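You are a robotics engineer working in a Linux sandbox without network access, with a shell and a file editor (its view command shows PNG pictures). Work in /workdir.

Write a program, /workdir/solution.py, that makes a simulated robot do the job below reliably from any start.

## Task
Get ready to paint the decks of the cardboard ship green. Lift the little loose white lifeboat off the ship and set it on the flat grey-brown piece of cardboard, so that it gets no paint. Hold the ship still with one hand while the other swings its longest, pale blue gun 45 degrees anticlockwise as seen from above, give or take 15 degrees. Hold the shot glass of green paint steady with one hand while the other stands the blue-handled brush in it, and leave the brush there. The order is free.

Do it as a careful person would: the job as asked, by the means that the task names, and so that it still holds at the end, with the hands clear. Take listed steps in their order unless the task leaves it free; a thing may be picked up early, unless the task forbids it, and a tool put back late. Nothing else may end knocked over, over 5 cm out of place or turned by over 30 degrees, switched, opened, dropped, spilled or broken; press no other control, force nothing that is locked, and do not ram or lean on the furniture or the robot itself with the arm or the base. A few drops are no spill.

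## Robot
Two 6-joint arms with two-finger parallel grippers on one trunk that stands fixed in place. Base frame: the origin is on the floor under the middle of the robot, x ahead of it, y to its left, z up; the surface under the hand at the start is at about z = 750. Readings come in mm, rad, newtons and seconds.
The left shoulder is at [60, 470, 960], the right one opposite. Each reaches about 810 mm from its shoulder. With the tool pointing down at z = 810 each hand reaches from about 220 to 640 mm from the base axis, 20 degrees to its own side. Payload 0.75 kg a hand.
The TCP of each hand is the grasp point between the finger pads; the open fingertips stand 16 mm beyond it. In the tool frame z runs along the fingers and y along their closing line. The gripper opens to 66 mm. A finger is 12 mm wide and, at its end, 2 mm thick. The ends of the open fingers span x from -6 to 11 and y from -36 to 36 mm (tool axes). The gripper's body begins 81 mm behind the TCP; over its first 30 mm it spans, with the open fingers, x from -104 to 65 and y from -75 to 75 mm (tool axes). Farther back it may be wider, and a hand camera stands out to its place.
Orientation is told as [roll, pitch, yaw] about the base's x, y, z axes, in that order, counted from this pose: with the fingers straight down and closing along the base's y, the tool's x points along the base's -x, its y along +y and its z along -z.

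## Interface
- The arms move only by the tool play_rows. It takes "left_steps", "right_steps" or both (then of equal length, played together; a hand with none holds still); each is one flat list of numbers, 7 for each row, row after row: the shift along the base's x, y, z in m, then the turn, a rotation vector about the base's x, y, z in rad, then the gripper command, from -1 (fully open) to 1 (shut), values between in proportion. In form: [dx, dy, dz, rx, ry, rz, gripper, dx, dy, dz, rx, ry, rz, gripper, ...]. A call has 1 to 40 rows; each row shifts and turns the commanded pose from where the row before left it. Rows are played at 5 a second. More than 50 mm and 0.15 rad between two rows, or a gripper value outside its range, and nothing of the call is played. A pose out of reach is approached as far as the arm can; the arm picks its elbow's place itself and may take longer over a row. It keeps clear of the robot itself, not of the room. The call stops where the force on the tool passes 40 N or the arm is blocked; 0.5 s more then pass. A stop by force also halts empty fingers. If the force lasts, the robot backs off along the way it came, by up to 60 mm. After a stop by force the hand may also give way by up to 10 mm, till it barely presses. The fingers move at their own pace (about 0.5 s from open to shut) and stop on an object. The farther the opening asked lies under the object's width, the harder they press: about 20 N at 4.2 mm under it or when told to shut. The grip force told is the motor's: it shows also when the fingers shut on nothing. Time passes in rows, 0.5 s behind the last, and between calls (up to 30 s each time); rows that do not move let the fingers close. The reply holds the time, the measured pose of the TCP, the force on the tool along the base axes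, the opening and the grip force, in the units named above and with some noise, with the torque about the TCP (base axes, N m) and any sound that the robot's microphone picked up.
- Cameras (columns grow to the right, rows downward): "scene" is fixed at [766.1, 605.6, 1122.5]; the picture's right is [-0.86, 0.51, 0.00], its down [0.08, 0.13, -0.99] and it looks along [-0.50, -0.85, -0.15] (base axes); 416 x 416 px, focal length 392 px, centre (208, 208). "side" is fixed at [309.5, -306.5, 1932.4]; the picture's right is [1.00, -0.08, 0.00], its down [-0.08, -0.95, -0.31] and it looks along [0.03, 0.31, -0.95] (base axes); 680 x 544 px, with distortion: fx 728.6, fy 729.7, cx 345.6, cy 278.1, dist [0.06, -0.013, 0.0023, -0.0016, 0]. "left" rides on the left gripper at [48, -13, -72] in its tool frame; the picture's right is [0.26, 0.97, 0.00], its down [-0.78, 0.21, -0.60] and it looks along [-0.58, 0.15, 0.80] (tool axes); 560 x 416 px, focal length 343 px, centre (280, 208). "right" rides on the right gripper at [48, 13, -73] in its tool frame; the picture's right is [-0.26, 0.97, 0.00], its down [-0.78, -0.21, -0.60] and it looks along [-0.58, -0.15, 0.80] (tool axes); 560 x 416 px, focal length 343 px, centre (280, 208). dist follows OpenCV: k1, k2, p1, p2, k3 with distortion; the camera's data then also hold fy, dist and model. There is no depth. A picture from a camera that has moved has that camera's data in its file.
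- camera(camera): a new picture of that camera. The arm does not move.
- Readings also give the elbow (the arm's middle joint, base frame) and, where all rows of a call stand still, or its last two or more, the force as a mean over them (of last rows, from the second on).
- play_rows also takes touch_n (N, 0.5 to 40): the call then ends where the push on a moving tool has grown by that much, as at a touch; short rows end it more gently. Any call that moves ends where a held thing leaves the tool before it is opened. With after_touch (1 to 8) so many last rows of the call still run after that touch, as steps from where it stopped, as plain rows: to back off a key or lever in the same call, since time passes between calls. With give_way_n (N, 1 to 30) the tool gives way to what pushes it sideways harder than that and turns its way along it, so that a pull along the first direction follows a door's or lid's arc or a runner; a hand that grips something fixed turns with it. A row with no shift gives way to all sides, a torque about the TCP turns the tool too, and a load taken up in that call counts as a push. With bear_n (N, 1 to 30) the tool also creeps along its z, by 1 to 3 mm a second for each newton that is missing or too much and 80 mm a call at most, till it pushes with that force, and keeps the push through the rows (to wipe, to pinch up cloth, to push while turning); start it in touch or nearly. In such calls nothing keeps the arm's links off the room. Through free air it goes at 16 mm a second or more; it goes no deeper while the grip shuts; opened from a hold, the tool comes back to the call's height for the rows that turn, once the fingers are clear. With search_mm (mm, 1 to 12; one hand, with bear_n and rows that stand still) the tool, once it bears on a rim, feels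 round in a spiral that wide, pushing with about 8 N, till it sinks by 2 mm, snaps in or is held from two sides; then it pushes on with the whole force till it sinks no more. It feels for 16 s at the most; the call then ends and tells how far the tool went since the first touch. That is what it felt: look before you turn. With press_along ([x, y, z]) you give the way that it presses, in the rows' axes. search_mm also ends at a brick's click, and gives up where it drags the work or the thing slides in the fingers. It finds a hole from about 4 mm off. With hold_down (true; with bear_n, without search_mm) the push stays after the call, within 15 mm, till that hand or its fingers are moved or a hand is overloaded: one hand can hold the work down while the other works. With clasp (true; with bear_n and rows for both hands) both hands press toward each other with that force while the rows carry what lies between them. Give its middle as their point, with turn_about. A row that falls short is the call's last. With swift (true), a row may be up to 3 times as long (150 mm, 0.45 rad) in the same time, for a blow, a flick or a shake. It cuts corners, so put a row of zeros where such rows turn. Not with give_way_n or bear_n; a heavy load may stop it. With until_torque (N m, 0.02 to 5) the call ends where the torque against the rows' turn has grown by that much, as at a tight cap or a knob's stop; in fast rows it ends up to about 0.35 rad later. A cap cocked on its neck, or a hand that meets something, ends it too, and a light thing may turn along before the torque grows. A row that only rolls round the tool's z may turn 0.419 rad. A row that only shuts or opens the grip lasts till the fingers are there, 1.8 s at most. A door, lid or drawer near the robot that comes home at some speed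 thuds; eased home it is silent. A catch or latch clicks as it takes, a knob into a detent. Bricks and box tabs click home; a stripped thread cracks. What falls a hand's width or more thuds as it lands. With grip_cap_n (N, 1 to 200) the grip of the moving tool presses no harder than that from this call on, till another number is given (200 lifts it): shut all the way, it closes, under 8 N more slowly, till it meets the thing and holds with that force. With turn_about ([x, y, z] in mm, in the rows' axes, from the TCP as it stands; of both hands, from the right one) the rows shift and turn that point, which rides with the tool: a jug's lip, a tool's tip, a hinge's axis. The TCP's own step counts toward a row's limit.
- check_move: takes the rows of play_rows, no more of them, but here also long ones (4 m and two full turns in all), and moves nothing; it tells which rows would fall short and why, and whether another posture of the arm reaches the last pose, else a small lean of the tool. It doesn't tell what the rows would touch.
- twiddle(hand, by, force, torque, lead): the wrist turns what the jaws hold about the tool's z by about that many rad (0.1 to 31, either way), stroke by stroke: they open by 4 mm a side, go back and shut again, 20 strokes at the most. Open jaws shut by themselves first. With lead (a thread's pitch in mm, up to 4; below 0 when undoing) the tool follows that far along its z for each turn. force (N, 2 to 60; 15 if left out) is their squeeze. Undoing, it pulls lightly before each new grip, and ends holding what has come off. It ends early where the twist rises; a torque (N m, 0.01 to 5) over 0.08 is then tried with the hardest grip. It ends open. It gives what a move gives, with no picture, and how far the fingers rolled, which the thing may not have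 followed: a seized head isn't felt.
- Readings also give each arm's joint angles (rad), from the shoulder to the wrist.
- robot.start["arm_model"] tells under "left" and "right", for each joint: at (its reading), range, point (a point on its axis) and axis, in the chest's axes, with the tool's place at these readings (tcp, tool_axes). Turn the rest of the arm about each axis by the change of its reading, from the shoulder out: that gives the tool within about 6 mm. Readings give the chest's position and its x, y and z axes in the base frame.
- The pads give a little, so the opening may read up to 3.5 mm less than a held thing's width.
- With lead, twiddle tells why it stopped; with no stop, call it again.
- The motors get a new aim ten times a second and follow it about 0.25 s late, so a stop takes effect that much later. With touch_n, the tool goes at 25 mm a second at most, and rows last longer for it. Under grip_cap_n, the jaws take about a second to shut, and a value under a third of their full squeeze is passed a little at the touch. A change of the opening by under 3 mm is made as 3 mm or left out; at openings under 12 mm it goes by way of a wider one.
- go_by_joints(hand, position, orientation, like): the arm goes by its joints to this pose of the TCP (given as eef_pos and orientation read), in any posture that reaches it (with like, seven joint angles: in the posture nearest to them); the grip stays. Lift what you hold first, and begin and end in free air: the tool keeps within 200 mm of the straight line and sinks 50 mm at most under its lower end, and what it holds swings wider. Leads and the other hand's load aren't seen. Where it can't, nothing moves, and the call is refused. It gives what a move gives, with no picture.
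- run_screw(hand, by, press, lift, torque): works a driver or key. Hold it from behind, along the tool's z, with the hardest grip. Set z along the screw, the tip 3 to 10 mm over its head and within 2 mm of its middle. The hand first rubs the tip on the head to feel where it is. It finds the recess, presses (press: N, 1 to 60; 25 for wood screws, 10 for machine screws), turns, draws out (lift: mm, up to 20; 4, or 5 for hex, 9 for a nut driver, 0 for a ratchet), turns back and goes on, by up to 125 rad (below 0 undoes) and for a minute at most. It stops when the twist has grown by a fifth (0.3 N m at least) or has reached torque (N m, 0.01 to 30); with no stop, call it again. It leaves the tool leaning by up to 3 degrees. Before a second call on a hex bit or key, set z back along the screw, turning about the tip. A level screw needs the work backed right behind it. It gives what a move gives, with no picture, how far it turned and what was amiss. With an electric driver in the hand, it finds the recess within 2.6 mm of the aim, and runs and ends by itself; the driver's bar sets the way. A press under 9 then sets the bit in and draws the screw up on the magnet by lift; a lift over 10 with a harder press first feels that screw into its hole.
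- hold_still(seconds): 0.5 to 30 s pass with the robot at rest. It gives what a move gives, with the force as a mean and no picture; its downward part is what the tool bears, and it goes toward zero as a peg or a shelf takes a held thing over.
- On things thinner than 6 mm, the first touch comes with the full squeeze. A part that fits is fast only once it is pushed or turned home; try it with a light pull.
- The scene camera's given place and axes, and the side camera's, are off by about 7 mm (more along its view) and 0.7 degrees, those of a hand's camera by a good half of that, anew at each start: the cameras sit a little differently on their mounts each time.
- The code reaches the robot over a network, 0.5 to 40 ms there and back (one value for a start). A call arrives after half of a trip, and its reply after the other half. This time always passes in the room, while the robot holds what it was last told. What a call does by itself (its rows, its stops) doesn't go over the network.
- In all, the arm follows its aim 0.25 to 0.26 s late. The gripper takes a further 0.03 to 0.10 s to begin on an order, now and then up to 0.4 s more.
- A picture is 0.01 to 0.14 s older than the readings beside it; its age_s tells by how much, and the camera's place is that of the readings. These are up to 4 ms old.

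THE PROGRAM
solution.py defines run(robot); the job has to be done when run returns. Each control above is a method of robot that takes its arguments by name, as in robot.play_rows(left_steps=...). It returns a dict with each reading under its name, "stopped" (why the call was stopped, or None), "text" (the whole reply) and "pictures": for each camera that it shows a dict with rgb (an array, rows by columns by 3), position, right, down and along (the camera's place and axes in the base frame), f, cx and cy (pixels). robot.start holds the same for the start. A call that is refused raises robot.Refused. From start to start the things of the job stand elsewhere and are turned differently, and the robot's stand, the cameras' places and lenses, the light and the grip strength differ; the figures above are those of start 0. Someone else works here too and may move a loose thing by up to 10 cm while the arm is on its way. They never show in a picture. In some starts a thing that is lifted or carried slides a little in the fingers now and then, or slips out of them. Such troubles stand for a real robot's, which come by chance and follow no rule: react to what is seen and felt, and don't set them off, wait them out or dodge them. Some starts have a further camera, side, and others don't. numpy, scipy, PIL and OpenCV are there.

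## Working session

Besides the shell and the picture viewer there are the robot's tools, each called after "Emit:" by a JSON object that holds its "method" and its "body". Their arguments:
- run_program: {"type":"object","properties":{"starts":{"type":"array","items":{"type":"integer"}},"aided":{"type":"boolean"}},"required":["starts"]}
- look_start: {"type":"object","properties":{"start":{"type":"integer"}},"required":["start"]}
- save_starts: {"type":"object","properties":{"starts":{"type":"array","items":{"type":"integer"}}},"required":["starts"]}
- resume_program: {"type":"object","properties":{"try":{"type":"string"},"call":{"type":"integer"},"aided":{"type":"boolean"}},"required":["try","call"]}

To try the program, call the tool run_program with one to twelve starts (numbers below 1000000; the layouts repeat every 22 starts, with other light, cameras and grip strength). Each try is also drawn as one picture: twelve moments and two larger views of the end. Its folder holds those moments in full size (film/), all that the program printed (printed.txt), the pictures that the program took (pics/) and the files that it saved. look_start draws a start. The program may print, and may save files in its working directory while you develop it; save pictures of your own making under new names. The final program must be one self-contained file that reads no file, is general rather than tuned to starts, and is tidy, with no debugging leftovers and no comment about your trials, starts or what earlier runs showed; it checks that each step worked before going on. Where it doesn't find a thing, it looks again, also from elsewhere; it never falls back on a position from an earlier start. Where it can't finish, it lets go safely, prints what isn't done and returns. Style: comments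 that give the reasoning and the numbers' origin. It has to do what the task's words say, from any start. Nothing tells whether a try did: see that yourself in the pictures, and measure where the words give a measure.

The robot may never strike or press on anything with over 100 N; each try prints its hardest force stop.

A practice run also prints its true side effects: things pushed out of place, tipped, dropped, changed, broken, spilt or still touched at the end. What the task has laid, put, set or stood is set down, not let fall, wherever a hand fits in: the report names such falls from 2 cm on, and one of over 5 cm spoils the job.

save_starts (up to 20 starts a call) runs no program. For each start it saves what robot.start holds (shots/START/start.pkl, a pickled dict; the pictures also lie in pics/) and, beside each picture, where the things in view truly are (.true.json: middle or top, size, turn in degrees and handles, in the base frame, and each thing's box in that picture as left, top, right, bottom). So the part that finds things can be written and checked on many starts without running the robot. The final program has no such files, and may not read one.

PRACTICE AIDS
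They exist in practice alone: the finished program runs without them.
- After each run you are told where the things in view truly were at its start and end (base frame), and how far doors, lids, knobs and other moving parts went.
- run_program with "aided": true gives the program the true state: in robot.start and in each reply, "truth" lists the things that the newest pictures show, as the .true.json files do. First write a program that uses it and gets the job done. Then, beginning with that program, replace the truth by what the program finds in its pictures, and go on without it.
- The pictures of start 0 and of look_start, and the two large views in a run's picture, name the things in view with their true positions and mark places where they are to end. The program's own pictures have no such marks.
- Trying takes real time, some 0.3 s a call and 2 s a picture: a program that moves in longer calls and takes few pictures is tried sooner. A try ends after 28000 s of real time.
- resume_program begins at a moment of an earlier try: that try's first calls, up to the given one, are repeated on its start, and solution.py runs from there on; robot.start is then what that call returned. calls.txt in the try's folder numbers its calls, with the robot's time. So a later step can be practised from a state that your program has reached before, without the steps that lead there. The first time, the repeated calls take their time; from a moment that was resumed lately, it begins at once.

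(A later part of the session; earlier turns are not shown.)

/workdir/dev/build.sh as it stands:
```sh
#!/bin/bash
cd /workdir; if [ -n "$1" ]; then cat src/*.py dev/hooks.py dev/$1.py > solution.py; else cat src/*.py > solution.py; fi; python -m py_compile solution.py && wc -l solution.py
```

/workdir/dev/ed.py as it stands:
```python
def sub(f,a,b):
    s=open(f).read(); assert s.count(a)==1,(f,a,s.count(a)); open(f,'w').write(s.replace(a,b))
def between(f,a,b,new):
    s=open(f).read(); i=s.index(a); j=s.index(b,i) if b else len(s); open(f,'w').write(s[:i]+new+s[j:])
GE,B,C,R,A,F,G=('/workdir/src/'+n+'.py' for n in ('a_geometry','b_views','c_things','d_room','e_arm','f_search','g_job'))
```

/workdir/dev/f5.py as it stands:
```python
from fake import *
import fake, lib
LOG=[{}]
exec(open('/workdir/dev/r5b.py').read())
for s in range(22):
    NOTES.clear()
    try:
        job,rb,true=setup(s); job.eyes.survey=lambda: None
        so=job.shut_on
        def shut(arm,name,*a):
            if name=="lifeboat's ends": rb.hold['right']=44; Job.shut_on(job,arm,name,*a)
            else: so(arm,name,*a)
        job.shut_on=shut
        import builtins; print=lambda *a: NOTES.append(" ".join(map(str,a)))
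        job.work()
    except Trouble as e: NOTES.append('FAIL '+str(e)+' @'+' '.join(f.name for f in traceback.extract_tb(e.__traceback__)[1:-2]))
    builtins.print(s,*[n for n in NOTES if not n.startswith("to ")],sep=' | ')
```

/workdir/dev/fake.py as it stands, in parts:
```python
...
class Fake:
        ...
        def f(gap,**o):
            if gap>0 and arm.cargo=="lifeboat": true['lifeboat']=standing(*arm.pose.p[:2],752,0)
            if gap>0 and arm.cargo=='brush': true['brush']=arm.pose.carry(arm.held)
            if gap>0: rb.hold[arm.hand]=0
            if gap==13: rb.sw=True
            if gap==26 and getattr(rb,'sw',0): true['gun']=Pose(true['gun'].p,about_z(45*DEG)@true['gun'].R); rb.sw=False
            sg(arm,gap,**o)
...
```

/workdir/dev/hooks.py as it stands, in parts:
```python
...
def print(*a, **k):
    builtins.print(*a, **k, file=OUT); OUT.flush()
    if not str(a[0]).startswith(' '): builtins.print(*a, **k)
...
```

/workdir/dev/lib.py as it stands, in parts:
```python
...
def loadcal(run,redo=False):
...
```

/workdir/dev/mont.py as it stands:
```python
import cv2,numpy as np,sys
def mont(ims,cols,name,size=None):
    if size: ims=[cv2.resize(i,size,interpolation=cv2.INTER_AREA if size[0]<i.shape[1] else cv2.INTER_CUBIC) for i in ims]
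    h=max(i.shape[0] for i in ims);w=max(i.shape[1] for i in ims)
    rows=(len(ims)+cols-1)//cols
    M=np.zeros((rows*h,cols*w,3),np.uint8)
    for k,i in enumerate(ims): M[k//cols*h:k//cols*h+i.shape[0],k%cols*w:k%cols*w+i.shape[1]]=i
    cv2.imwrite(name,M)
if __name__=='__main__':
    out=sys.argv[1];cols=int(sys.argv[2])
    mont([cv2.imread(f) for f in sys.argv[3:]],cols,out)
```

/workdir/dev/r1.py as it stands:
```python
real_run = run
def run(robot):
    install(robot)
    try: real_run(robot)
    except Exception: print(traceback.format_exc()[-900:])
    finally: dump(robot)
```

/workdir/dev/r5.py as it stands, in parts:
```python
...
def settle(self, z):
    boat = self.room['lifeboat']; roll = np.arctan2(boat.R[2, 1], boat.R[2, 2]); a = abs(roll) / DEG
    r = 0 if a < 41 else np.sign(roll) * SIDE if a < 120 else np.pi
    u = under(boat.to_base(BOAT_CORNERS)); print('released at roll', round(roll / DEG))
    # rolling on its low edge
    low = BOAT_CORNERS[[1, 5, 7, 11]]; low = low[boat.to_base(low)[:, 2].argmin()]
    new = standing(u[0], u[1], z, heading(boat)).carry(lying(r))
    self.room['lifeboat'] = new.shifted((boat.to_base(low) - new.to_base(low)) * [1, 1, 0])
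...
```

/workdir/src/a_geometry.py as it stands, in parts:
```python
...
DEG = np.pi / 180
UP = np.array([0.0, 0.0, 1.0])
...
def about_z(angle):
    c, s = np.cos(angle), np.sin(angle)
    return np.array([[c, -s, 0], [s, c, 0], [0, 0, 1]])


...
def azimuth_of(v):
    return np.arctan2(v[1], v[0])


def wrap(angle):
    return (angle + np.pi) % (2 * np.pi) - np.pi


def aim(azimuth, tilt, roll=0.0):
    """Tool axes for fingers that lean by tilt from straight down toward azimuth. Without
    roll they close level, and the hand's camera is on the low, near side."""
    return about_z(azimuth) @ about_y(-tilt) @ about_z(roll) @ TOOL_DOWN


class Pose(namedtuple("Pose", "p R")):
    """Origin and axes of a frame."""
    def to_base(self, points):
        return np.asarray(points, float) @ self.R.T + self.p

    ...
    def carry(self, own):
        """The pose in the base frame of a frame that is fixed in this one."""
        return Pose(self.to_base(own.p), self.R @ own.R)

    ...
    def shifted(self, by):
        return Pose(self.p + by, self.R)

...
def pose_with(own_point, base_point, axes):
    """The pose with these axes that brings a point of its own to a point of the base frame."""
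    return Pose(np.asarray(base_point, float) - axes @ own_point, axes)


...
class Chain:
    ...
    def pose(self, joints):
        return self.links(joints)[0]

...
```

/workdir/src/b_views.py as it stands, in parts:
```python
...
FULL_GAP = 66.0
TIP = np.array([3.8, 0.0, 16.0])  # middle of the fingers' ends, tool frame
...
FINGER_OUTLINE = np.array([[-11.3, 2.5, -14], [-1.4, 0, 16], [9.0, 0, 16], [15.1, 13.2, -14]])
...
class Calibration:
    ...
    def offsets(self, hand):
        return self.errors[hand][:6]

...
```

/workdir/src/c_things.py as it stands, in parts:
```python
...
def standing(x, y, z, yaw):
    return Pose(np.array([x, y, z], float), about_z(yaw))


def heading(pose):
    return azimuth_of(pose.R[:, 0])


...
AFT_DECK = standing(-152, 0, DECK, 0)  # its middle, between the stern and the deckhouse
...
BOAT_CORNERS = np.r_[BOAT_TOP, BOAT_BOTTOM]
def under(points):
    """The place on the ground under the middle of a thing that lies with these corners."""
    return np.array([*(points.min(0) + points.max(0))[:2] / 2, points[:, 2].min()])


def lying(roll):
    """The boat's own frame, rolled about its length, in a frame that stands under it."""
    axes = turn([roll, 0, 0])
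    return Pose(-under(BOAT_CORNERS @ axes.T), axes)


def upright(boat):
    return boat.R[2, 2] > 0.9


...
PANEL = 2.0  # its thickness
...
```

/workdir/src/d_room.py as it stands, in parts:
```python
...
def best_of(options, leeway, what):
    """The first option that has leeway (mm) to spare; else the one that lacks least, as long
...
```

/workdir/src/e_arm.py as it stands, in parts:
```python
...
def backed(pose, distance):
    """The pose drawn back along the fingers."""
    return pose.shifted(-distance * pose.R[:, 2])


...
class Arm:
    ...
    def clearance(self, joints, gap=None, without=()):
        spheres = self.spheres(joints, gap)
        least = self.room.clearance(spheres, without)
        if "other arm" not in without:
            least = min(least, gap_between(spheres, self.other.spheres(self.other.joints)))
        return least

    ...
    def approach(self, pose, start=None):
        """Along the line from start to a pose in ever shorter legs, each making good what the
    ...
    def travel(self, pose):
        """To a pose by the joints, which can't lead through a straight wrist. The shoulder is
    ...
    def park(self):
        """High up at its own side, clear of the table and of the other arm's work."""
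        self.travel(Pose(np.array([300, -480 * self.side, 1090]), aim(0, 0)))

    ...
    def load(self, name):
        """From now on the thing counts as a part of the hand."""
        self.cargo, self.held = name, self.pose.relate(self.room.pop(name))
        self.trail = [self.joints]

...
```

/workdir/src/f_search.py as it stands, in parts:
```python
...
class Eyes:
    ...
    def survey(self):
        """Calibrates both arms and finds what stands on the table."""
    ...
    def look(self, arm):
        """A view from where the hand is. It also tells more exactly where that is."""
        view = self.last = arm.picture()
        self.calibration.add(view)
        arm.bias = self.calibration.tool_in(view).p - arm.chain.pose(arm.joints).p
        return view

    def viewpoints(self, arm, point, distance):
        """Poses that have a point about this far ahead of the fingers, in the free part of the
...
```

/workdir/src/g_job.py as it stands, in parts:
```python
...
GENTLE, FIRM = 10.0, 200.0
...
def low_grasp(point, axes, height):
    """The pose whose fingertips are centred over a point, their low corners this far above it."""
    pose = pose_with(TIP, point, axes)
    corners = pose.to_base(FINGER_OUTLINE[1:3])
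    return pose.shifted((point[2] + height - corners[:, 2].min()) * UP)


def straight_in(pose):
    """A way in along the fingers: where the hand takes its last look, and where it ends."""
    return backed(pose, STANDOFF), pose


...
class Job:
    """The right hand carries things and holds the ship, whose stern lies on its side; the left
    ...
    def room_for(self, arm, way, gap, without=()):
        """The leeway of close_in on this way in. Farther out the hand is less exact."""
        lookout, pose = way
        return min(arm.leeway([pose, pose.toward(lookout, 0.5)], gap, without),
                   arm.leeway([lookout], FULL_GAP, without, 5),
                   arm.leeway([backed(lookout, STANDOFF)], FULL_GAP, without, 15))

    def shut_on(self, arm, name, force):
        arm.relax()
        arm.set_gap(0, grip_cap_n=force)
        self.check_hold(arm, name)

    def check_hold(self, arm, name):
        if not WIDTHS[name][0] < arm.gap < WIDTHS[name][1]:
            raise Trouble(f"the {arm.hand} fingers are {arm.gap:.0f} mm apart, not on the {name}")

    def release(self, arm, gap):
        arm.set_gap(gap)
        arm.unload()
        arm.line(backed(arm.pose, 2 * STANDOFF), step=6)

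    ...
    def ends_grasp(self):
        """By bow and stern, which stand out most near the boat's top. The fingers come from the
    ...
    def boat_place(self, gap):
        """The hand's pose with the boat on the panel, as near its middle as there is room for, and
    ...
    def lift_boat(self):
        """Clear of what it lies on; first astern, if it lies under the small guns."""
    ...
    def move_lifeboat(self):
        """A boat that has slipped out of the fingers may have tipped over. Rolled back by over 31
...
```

View /tmp/m.png

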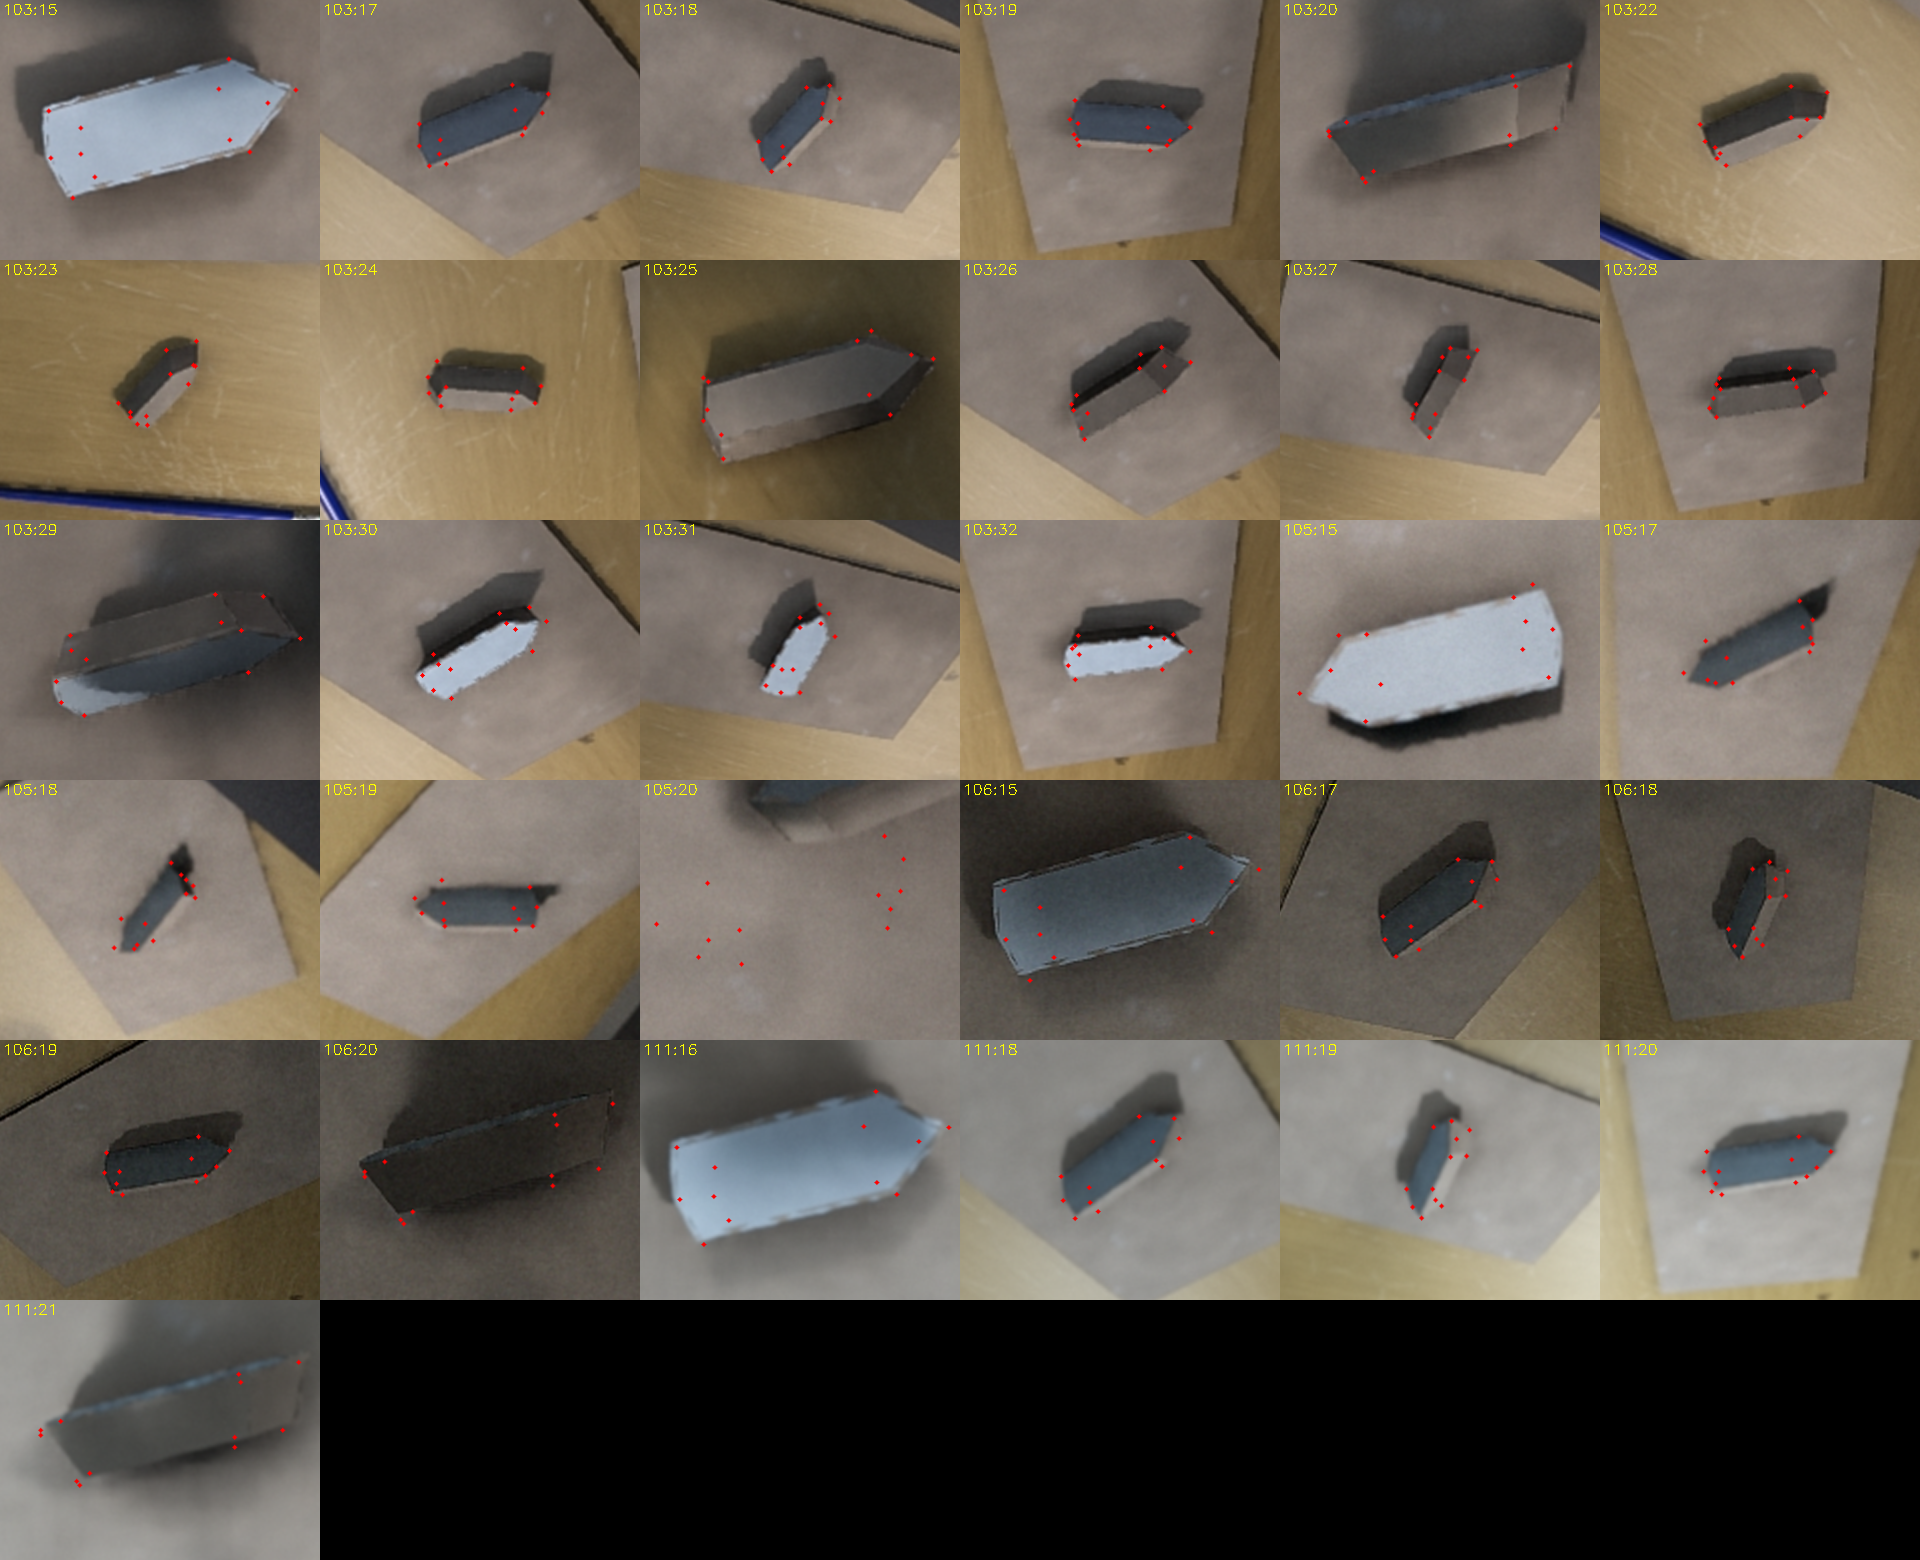

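```bash
cd /workdir; tail -3 runs/029_start106/dev.txt | cut -c1-250; cat > dev/g2.py <<'EOF'
from lib import *
run=sys.argv[1]; cal,V,D=loadcal(run); T=D['trace']; ch=cal.chains['right']
for e in T:
    if e['hand']=='right' and e['n']>=int(sys.argv[2]) and e['n']<=int(sys.argv[3]):
        P=ch.pose(e['reading']+cal.offsets('right')); b=e['truth'].get('lifeboat',{}); p=e['truth'].get('cardboard test panel',{})
        print(e['n'],e['t'],'tip',P.to_base(TIP).round(1),'gap',e['gap'],b.get('centre'),b.get('yaw'),p.get('centre'),e['sound'],e['stopped'] or '')
print(cal.table)
EOF
cd dev; python -W ignore g2.py 029_start105 20 21; python -W ignore g2.py 029_start106 21 21;  python -W ignore g2.py 029_start111 22 22
```

```text
    raise Trouble(f"the {self.hand} arm was stopped: {reply['stopped'] or 'out of reach'}")
<run_path>.Trouble: the right arm was stopped: stopped in row 1 (right hand): the held thing left the tool; the commanded pose is now the measured one

20 205.6 tip [291.4  39.9 849.8] gap 66.1 [257.0, 80.0, 759.0] -169.0 [257.0, 80.0, 751.0] [] 
20 207.1 tip [257.1  77.4 821.5] gap 66.1 [257.0, 80.0, 759.0] -169.0 [257.0, 80.0, 751.0] [] 
20 209.0 tip [258.1  79.4 791.3] gap 66.1 [237.0, 57.0, 759.0] -167.0 [257.0, 80.0, 751.0] [] 
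20 210.0 tip [258.1  79.2 790.9] gap 66.1 [237.0, 57.0, 759.0] -167.0 [257.0, 80.0, 751.0] [] 
21 211.9 tip [257.8  77.4 770.4] gap 66.1 [237.0, 57.0, 759.0] -167.0 [257.0, 80.0, 751.0] [] 
21 213.0 tip [258.3  77.7 763.6] gap 66.1 [237.0, 57.0, 759.0] -167.0 [257.0, 80.0, 751.0] [] 
21 214.1 tip [259.6  79.3 756.3] gap 66.1 [237.0, 57.0, 759.0] -167.0 [257.0, 80.0, 751.0] [] 
21 215.0 tip [258.8  80.  755.3] gap 66.1 [237.0, 57.0, 759.0] -167.0 [257.0, 80.0, 751.0] [] 
21 215.9 tip [258.   78.3 753.4] gap 66.1 [237.0, 57.0, 759.0] -167.0 [257.0, 79.0, 751.0] [] 
21 216.8 tip [257.9  77.9 753.3] gap 65.8 [237.0, 57.0, 759.0] -167.0 [257.0, 79.0, 751.0] [] 
21 222.3 tip [257.9  77.8 753.2] gap 0.0 [235.0, 56.0, 759.0] -167.0 [255.0, 79.0, 751.0] [] 
751.088259128241
21 213.1 tip [ 278.1 -187.6  772.8] gap 65.8 [280.0, -198.0, 759.0] 6.0 [279.0, -199.0, 751.0] [] 
21 214.5 tip [ 279.4 -193.8  763.4] gap 65.8 [280.0, -198.0, 759.0] 6.0 [279.0, -199.0, 751.0] [] 
21 215.6 tip [ 279.9 -196.   758.8] gap 65.8 [280.0, -198.0, 759.0] 6.0 [279.0, -199.0, 751.0] [] 
21 216.7 tip [ 279.7 -197.7  755.5] gap 65.8 [280.0, -198.0, 758.0] 6.0 [279.0, -199.0, 751.0] [] 
21 217.6 tip [ 279.8 -197.8  755.6] gap 65.8 [280.0, -198.0, 759.0] 6.0 [279.0, -199.0, 751.0] [] 
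21 219.9 tip [ 279.4 -198.   756. ] gap 35.4 [279.0, -213.0, 758.0] 43.0 [286.0, -199.0, 751.0] [] stopped in row 1 (right hand): the held thing left the tool; the commanded pose is now the measured one
750.1365322669495
22 225.2 tip [ 285.7 -175.8  774.8] gap 65.9 [293.0, -188.0, 759.0] 5.0 [295.0, -186.0, 751.0] [] 
22 226.7 tip [ 286.5 -182.6  765. ] gap 65.9 [293.0, -188.0, 759.0] 5.0 [295.0, -186.0, 751.0] [] 
22 227.8 tip [ 288.9 -184.7  759.1] gap 65.9 [293.0, -188.0, 759.0] 5.0 [295.0, -186.0, 751.0] [] 
22 229.0 tip [ 288.4 -187.4  755.8] gap 65.9 [293.0, -188.0, 759.0] 5.0 [295.0, -186.0, 751.0] [] 
22 229.9 tip [ 288.  -188.   756.1] gap 65.9 [292.0, -188.0, 759.0] 5.0 [294.0, -187.0, 751.0] [] 
22 233.4 tip [ 287.8 -187.8  756.3] gap 44.8 [294.0, -188.0, 759.0] 6.0 [294.0, -187.0, 751.0] [] 
22 235.1 tip [ 287.5 -188.7  772.2] gap 44.8 [294.0, -189.0, 775.0] 6.0 [294.0, -187.0, 751.0] [] 
22 236.3 tip [ 293.8 -175.7  809.4] gap 44.8 [300.0, -176.0, 812.0] 6.0 [294.0, -187.0, 751.0] [] 
22 238.6 tip [ 224.4 -175.   786.6] gap 44.8 [232.0, -177.0, 789.0] 17.0 [294.0, -187.0, 751.0] [] 
22 240.7 tip [ 224.3 -149.4  805.5] gap 44.8 [231.0, -153.0, 807.0] 22.0 [294.0, -187.0, 751.0] [] 
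22 243.9 tip [ 300.1 -181.7  810.3] gap 15.4 [273.0, -173.0, 759.0] -90.0 [294.0, -187.0, 751.0] [] stopped in row 8 (right hand): the held thing left the tool; the commanded pose is now the measured one
750.6164323196317
```

```bash
cd /workdir; python - <<'EOF'
import sys; sys.path.insert(0,'/workdir/dev')
from ed import *
between(G,'def low_grasp(','def straight_in(','''def low_grasp(point, axes, height):
    """The pose whose fingertips are centred over a point, their low corners this far above it."""
    pose = pose_with(TIP, point, axes)
    corners = pose.to_base(FINGER_OUTLINE[1:3])
    return pose.shifted((point[2] + height - corners[:, 2].min()) * UP)


''')
between(G,'    def ends_grasp(self):','    def boat_place(','''    def ends_grasp(self):
        """By bow and stern, which stand out most near the boat's top. The fingers come from the
        top's side as far as there is room: so much less remains for the wrist to roll it."""
        arm, boat = self.right, self.room["lifeboat"]
        ends, ground = boat.to_base([0, 0, 8.5]), under(boat.to_base(BOAT_CORNERS))[2]
        leans = [aim(heading(boat) + side * DEG, tilt * DEG)
                 for side in (90, -90) for tilt in range(-30, 31, 6)]
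        leans.sort(key=lambda axes: tuple(np.round(boat.R[:, 2] @ axes, 2)[::-2]))

        def way(axes):  # the fingertips pass through the ends' line till they are over the ground
            height = low_grasp(ground * UP, axes, 1.2).to_base(TIP)[2]
            return straight_in(backed(pose_with(TIP, ends, axes), (ends[2] - height) / axes[2, 2]))

        return best_of(map(way, leans), lambda way: self.room_for(arm, way, FULL_GAP),
                       "to right the lifeboat")

''')
EOF
cat > dev/r5b.py <<'EOF'
# ---- tip the boat on purpose and take pictures of it ----
import random
SIDE = np.arctan2(10, 3.2); OFF = {}
def true_boat():
    for e in TRACE[::-1]:
        if 'lifeboat' in e['truth']: return e['truth']['lifeboat']
def by_truth(self):
    t = true_boat(); b = self.room['lifeboat']
    if t is None: return
    if not OFF: OFF['p'] = b.to_base([0, 0, 5]) - t['centre']; OFF['yaw'] = wrap(2 * (heading(b) - t['yaw'] * DEG)) / 2; return
    d = (t['centre'] + OFF['p'] - b.to_base([0, 0, 5])); a = wrap(2 * (t['yaw'] * DEG + OFF['yaw'] - heading(b))) / 2
    if np.abs(d).max() > 4 or abs(a) > 5 * DEG:
        print('truth differs', d, round(a / DEG))
        self.room['lifeboat'] = pose_with(np.array([0, 0, 5]), b.to_base([0, 0, 5]) + d * [1, 1, 0], about_z(a) @ b.R)
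def settle(self, z):
    boat = self.room['lifeboat']; roll = np.arctan2(boat.R[2, 1], boat.R[2, 2]); a = abs(roll) / DEG
    r = 0 if a < 41 else np.sign(roll) * SIDE if a < 120 else np.pi
    u = under(boat.to_base(BOAT_CORNERS)); print('released at roll', round(roll / DEG), 'true z', (true_boat() or {}).get('centre'))
    low = BOAT_CORNERS[[1, 5, 7, 11]]; low = low[boat.to_base(low)[:, 2].argmin()]
    new = standing(u[0], u[1], z, heading(boat)).carry(lying(r))
    self.room['lifeboat'] = new.shifted((boat.to_base(low) - new.to_base(low)) * [1, 1, 0]); by_truth(self)
def blind(self, f, *a):
    note = self.eyes.note
    def seen(name, views, *a):
        by_truth(self); LOG[-1]['boat'] = tuple(self.room['lifeboat']); return self.room['lifeboat']
    self.eyes.note = seen
    try: f(*a)
    finally: self.eyes.note = note
def roll_over(self, where, want):
    """Rolls the boat to about this angle, by dead reckoning, and sets it down at a place."""
    arm = self.right; boat = self.room['lifeboat']; r0 = np.arctan2(boat.R[2, 1], boat.R[2, 2])
    opts = [(side, tilt, T) for side in (90, -90) for tilt in range(-30, 31, 6) for T in (48, -40, 0, 12, -12, 24)]; random.shuffle(opts)
    def final(o): return abs(wrap(r0 + np.sign(o[0]) * (o[2] - o[1]) * DEG)) / DEG
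    opts.sort(key=lambda o: (round(abs(final(o) - want) / 12), abs(o[2]) > 30))
    def way(o):
        boat = self.room['lifeboat']; axes = aim(heading(boat) + o[0] * DEG, o[1] * DEG)
        ends, ground = boat.to_base([0, 0, 8.5]), under(boat.to_base(BOAT_CORNERS))[2]
        height = low_grasp(ground * UP, axes, 1.2).to_base(TIP)[2]
        return straight_in(backed(pose_with(TIP, ends, axes), (ends[2] - height) / axes[2, 2]))
    best = best_of(opts, lambda o: self.room_for(arm, way(o), FULL_GAP), 'to tip'); print('tip', best, round(final(best)))
    blind(self, self.close_in, arm, 'lifeboat', lambda: way(best), FULL_GAP)
    self.shut_on(arm, "lifeboat's ends", GENTLE)
    arm.load('lifeboat')
    def poses():
        for _ in range(300):
            axes = aim(random.uniform(0, 7), best[2] * DEG)
            yield Pose(where.to_base([random.uniform(-45, 45), random.uniform(-22, 22), PANEL + 1]) - under(arm.held.to_base(BOAT_CORNERS) @ axes.T), axes)
    def leeway(p):
        up = pose_with(TIP, p.to_base(TIP) + 3 * UP, aim(azimuth_of(p.R[:, 1]) - np.pi / 2, 0))
        return arm.leeway([p.shifted(20 * UP), p, backed(p, 70), up], FULL_GAP, ['table'], 8)
    place = best_of(poses(), leeway, 'to put')
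    self.lift_boat(); arm.travel(place.shifted(20 * UP))
    self.check_hold(arm, "lifeboat's ends")
    arm.approach(place)
    self.release(arm, FULL_GAP); settle(self, where.p[2] + PANEL)
def right_blind(self):
    blind(self, self.carry_boat, self.ends_grasp, "lifeboat's ends", FULL_GAP, self.right.travel)
    settle(self, self.room['panel'].p[2] + PANEL)
def pictures(self):
    arm = self.right
    for pose in self.eyes.viewpoints(arm, self.room['lifeboat'].p, 140):
        arm.travel(pose); self.eyes.look(arm); by_truth(self); LOG[-1]['boat'] = tuple(self.room['lifeboat']); LOG[-1]['far'] = 1
def free_spot(self):
    for _ in range(500):
        p, q = self.room['panel'].p, self.room['ship'].to_base(AFT_DECK.p)
        s = p + random.uniform(0.2, 0.9) * (q - p) + np.array([random.uniform(-80, 80), random.uniform(-80, 80), 0]); s[2] = self.eyes.calibration.table - PANEL
        if self.room.clearance(np.array([[*s, 0]]) + [0, 0, 20, 0], ['table']) > 70 and np.linalg.norm(s - p) > 140: return standing(*s, 0)
    return self.room['panel']
def work(self):
    self.eyes.survey()
    self.move_lifeboat(); by_truth(self)
    spots = [self.room['panel'], free_spot(self)]; random.shuffle(spots)
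    for spot, want in zip(spots + spots[::-1], (72, 72, 150, 180)):
        roll_over(self, spot, want); pictures(self)
    for _ in range(3):
        if upright(self.room['lifeboat']): break
        right_blind(self); pictures(self)
    self.right.park()
    return []
Job.work = work
EOF
cd dev; sed -i 's/^LOG=\[{}\]/LOG=[{}]; TRACE=[]/' f5.py; cat r1.py r5b.py > r5.py; python -W ignore f5.py 2>&1 | sed 's/released at roll//g; s/true z None//g' | cut -c1-250; cd ..; dev/build.sh r5
```

```text
0 | tip (-90, 6, -40) 46 |  46  | tip (-90, -12, -12) 72 |  72  | tip (90, 0, 48) 120 |  120  | tip (-90, 0, 0) 180 |  180  |  -110  |  -18 
1 | tip (90, -24, 48) 72 |  72  | tip (90, 0, 0) 72 |  72  | tip (90, -30, 48) 150 |  150  | tip (-90, -12, -12) 180 |  -180  |  102  |  0 
2 | tip (-90, -30, 48) 78 |  -78  | tip (-90, -12, -12) 72 |  -72  | tip (90, 30, -40) 142 |  -142  | tip (-90, 12, 12) 180 |  180  |  102  |  20 
3 | tip (90, 6, -40) 46 |  -46  | tip (-90, 24, 24) 72 |  -72  | tip (90, 12, -40) 124 |  -124  | tip (90, 0, 0) 180 |  180  |  -102  |  -18 
4 | tip (-90, 0, 48) 48 |  -48  | tip (-90, 30, 24) 66 |  -66  | tip (-90, -12, 48) 132 |  -132  | tip (90, -12, -12) 180 |  -180  |  -108  |  -20 
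5 | tip (-90, -24, 48) 72 |  -72  | tip (90, 12, 12) 72 |  -72  | tip (-90, -30, 48) 150 |  -150  | tip (-90, -12, -12) 180 |  -180  |  102  |  0 
6 | tip (-90, 6, -40) 46 |  46  | tip (-90, -12, -12) 72 |  72  | tip (90, 0, 48) 120 |  120  | tip (-90, 12, 12) 180 |  180  |  102  |  32 
7 | FAIL there is no room to tip @work roll_over
8 | tip (-90, -18, 48) 66 |  -66  | tip (90, 12, 12) 72 |  -72  | tip (-90, -24, 48) 144 |  -144  | tip (90, 12, 12) 180 |  -180  |  -102  |  0 
9 | FAIL there is no room to tip @work roll_over
10 | tip (90, -30, 48) 78 |  78  | tip (90, 24, 24) 72 |  72  | tip (90, -24, 48) 144 |  144  | tip (90, -12, -12) 180 |  -180  |  -102  |  0 
11 | tip (-90, -30, 48) 78 |  -78  | tip (-90, -6, -12) 66 |  -66  | tip (-90, -30, 48) 150 |  -150  | tip (-90, 0, 0) 180 |  180  |  110  |  0 
12 | tip (-90, -30, 48) 78 |  -78  | tip (90, -12, -12) 72 |  -72  | tip (-90, -6, 48) 126 |  -126  | tip (90, 12, 12) 180 |  -180  |  102  |  12 
13 | tip (90, 12, -40) 52 |  -52  | tip (-90, 12, 12) 72 |  -72  | tip (-90, 0, 48) 120 |  -120  | tip (-90, 24, 24) 180 |  180  |  -102  |  -20 
14 | tip (-90, -18, 48) 66 |  -66  | tip (-90, 0, 0) 72 |  -72  | tip (-90, -24, 48) 144 |  -144  | tip (-90, 0, 0) 180 |  -180  |  -102  |  0 
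15 | tip (90, -24, 48) 72 |  72  | tip (90, 12, 12) 72 |  72  | tip (-90, 18, -40) 130 |  130  | tip (-90, 0, 0) 180 |  180  |  102  |  0 
16 | tip (-90, 30, -40) 70 |  70  | tip (-90, 0, 0) 72 |  72  | tip (90, 0, 48) 120 |  120  | tip (90, 24, 24) 180 |  180  |  102  |  8 
17 | tip (-90, -24, 48) 72 |  -72  | tip (90, -12, -12) 72 |  -72  | tip (-90, -6, 48) 126 |  -126  | tip (90, 0, 0) 180 |  180  |  -102  |  -24 
18 | tip (-90, 30, -40) 70 |  70  | tip (90, -12, -12) 72 |  72  | tip (90, -24, 48) 144 |  144  | tip (90, -12, -12) 180 |  -180  |  -102  |  0 
19 | FAIL there is no room to tip @work roll_over
20 | tip (90, 30, -40) 70 |  -70  | tip (-90, 18, 12) 66 |  -66  | tip (-90, -24, 48) 144 |  -144  | tip (-90, 0, 0) 180 |  180  |  110  |  14 
21 | tip (90, 30, -40) 70 |  -70  | tip (90, -12, -12) 72 |  -72  | tip (-90, 0, 48) 120 |  -120  | tip (-90, 24, 24) 180 |  180  |  -102  |  -2 
1955 solution.py
```

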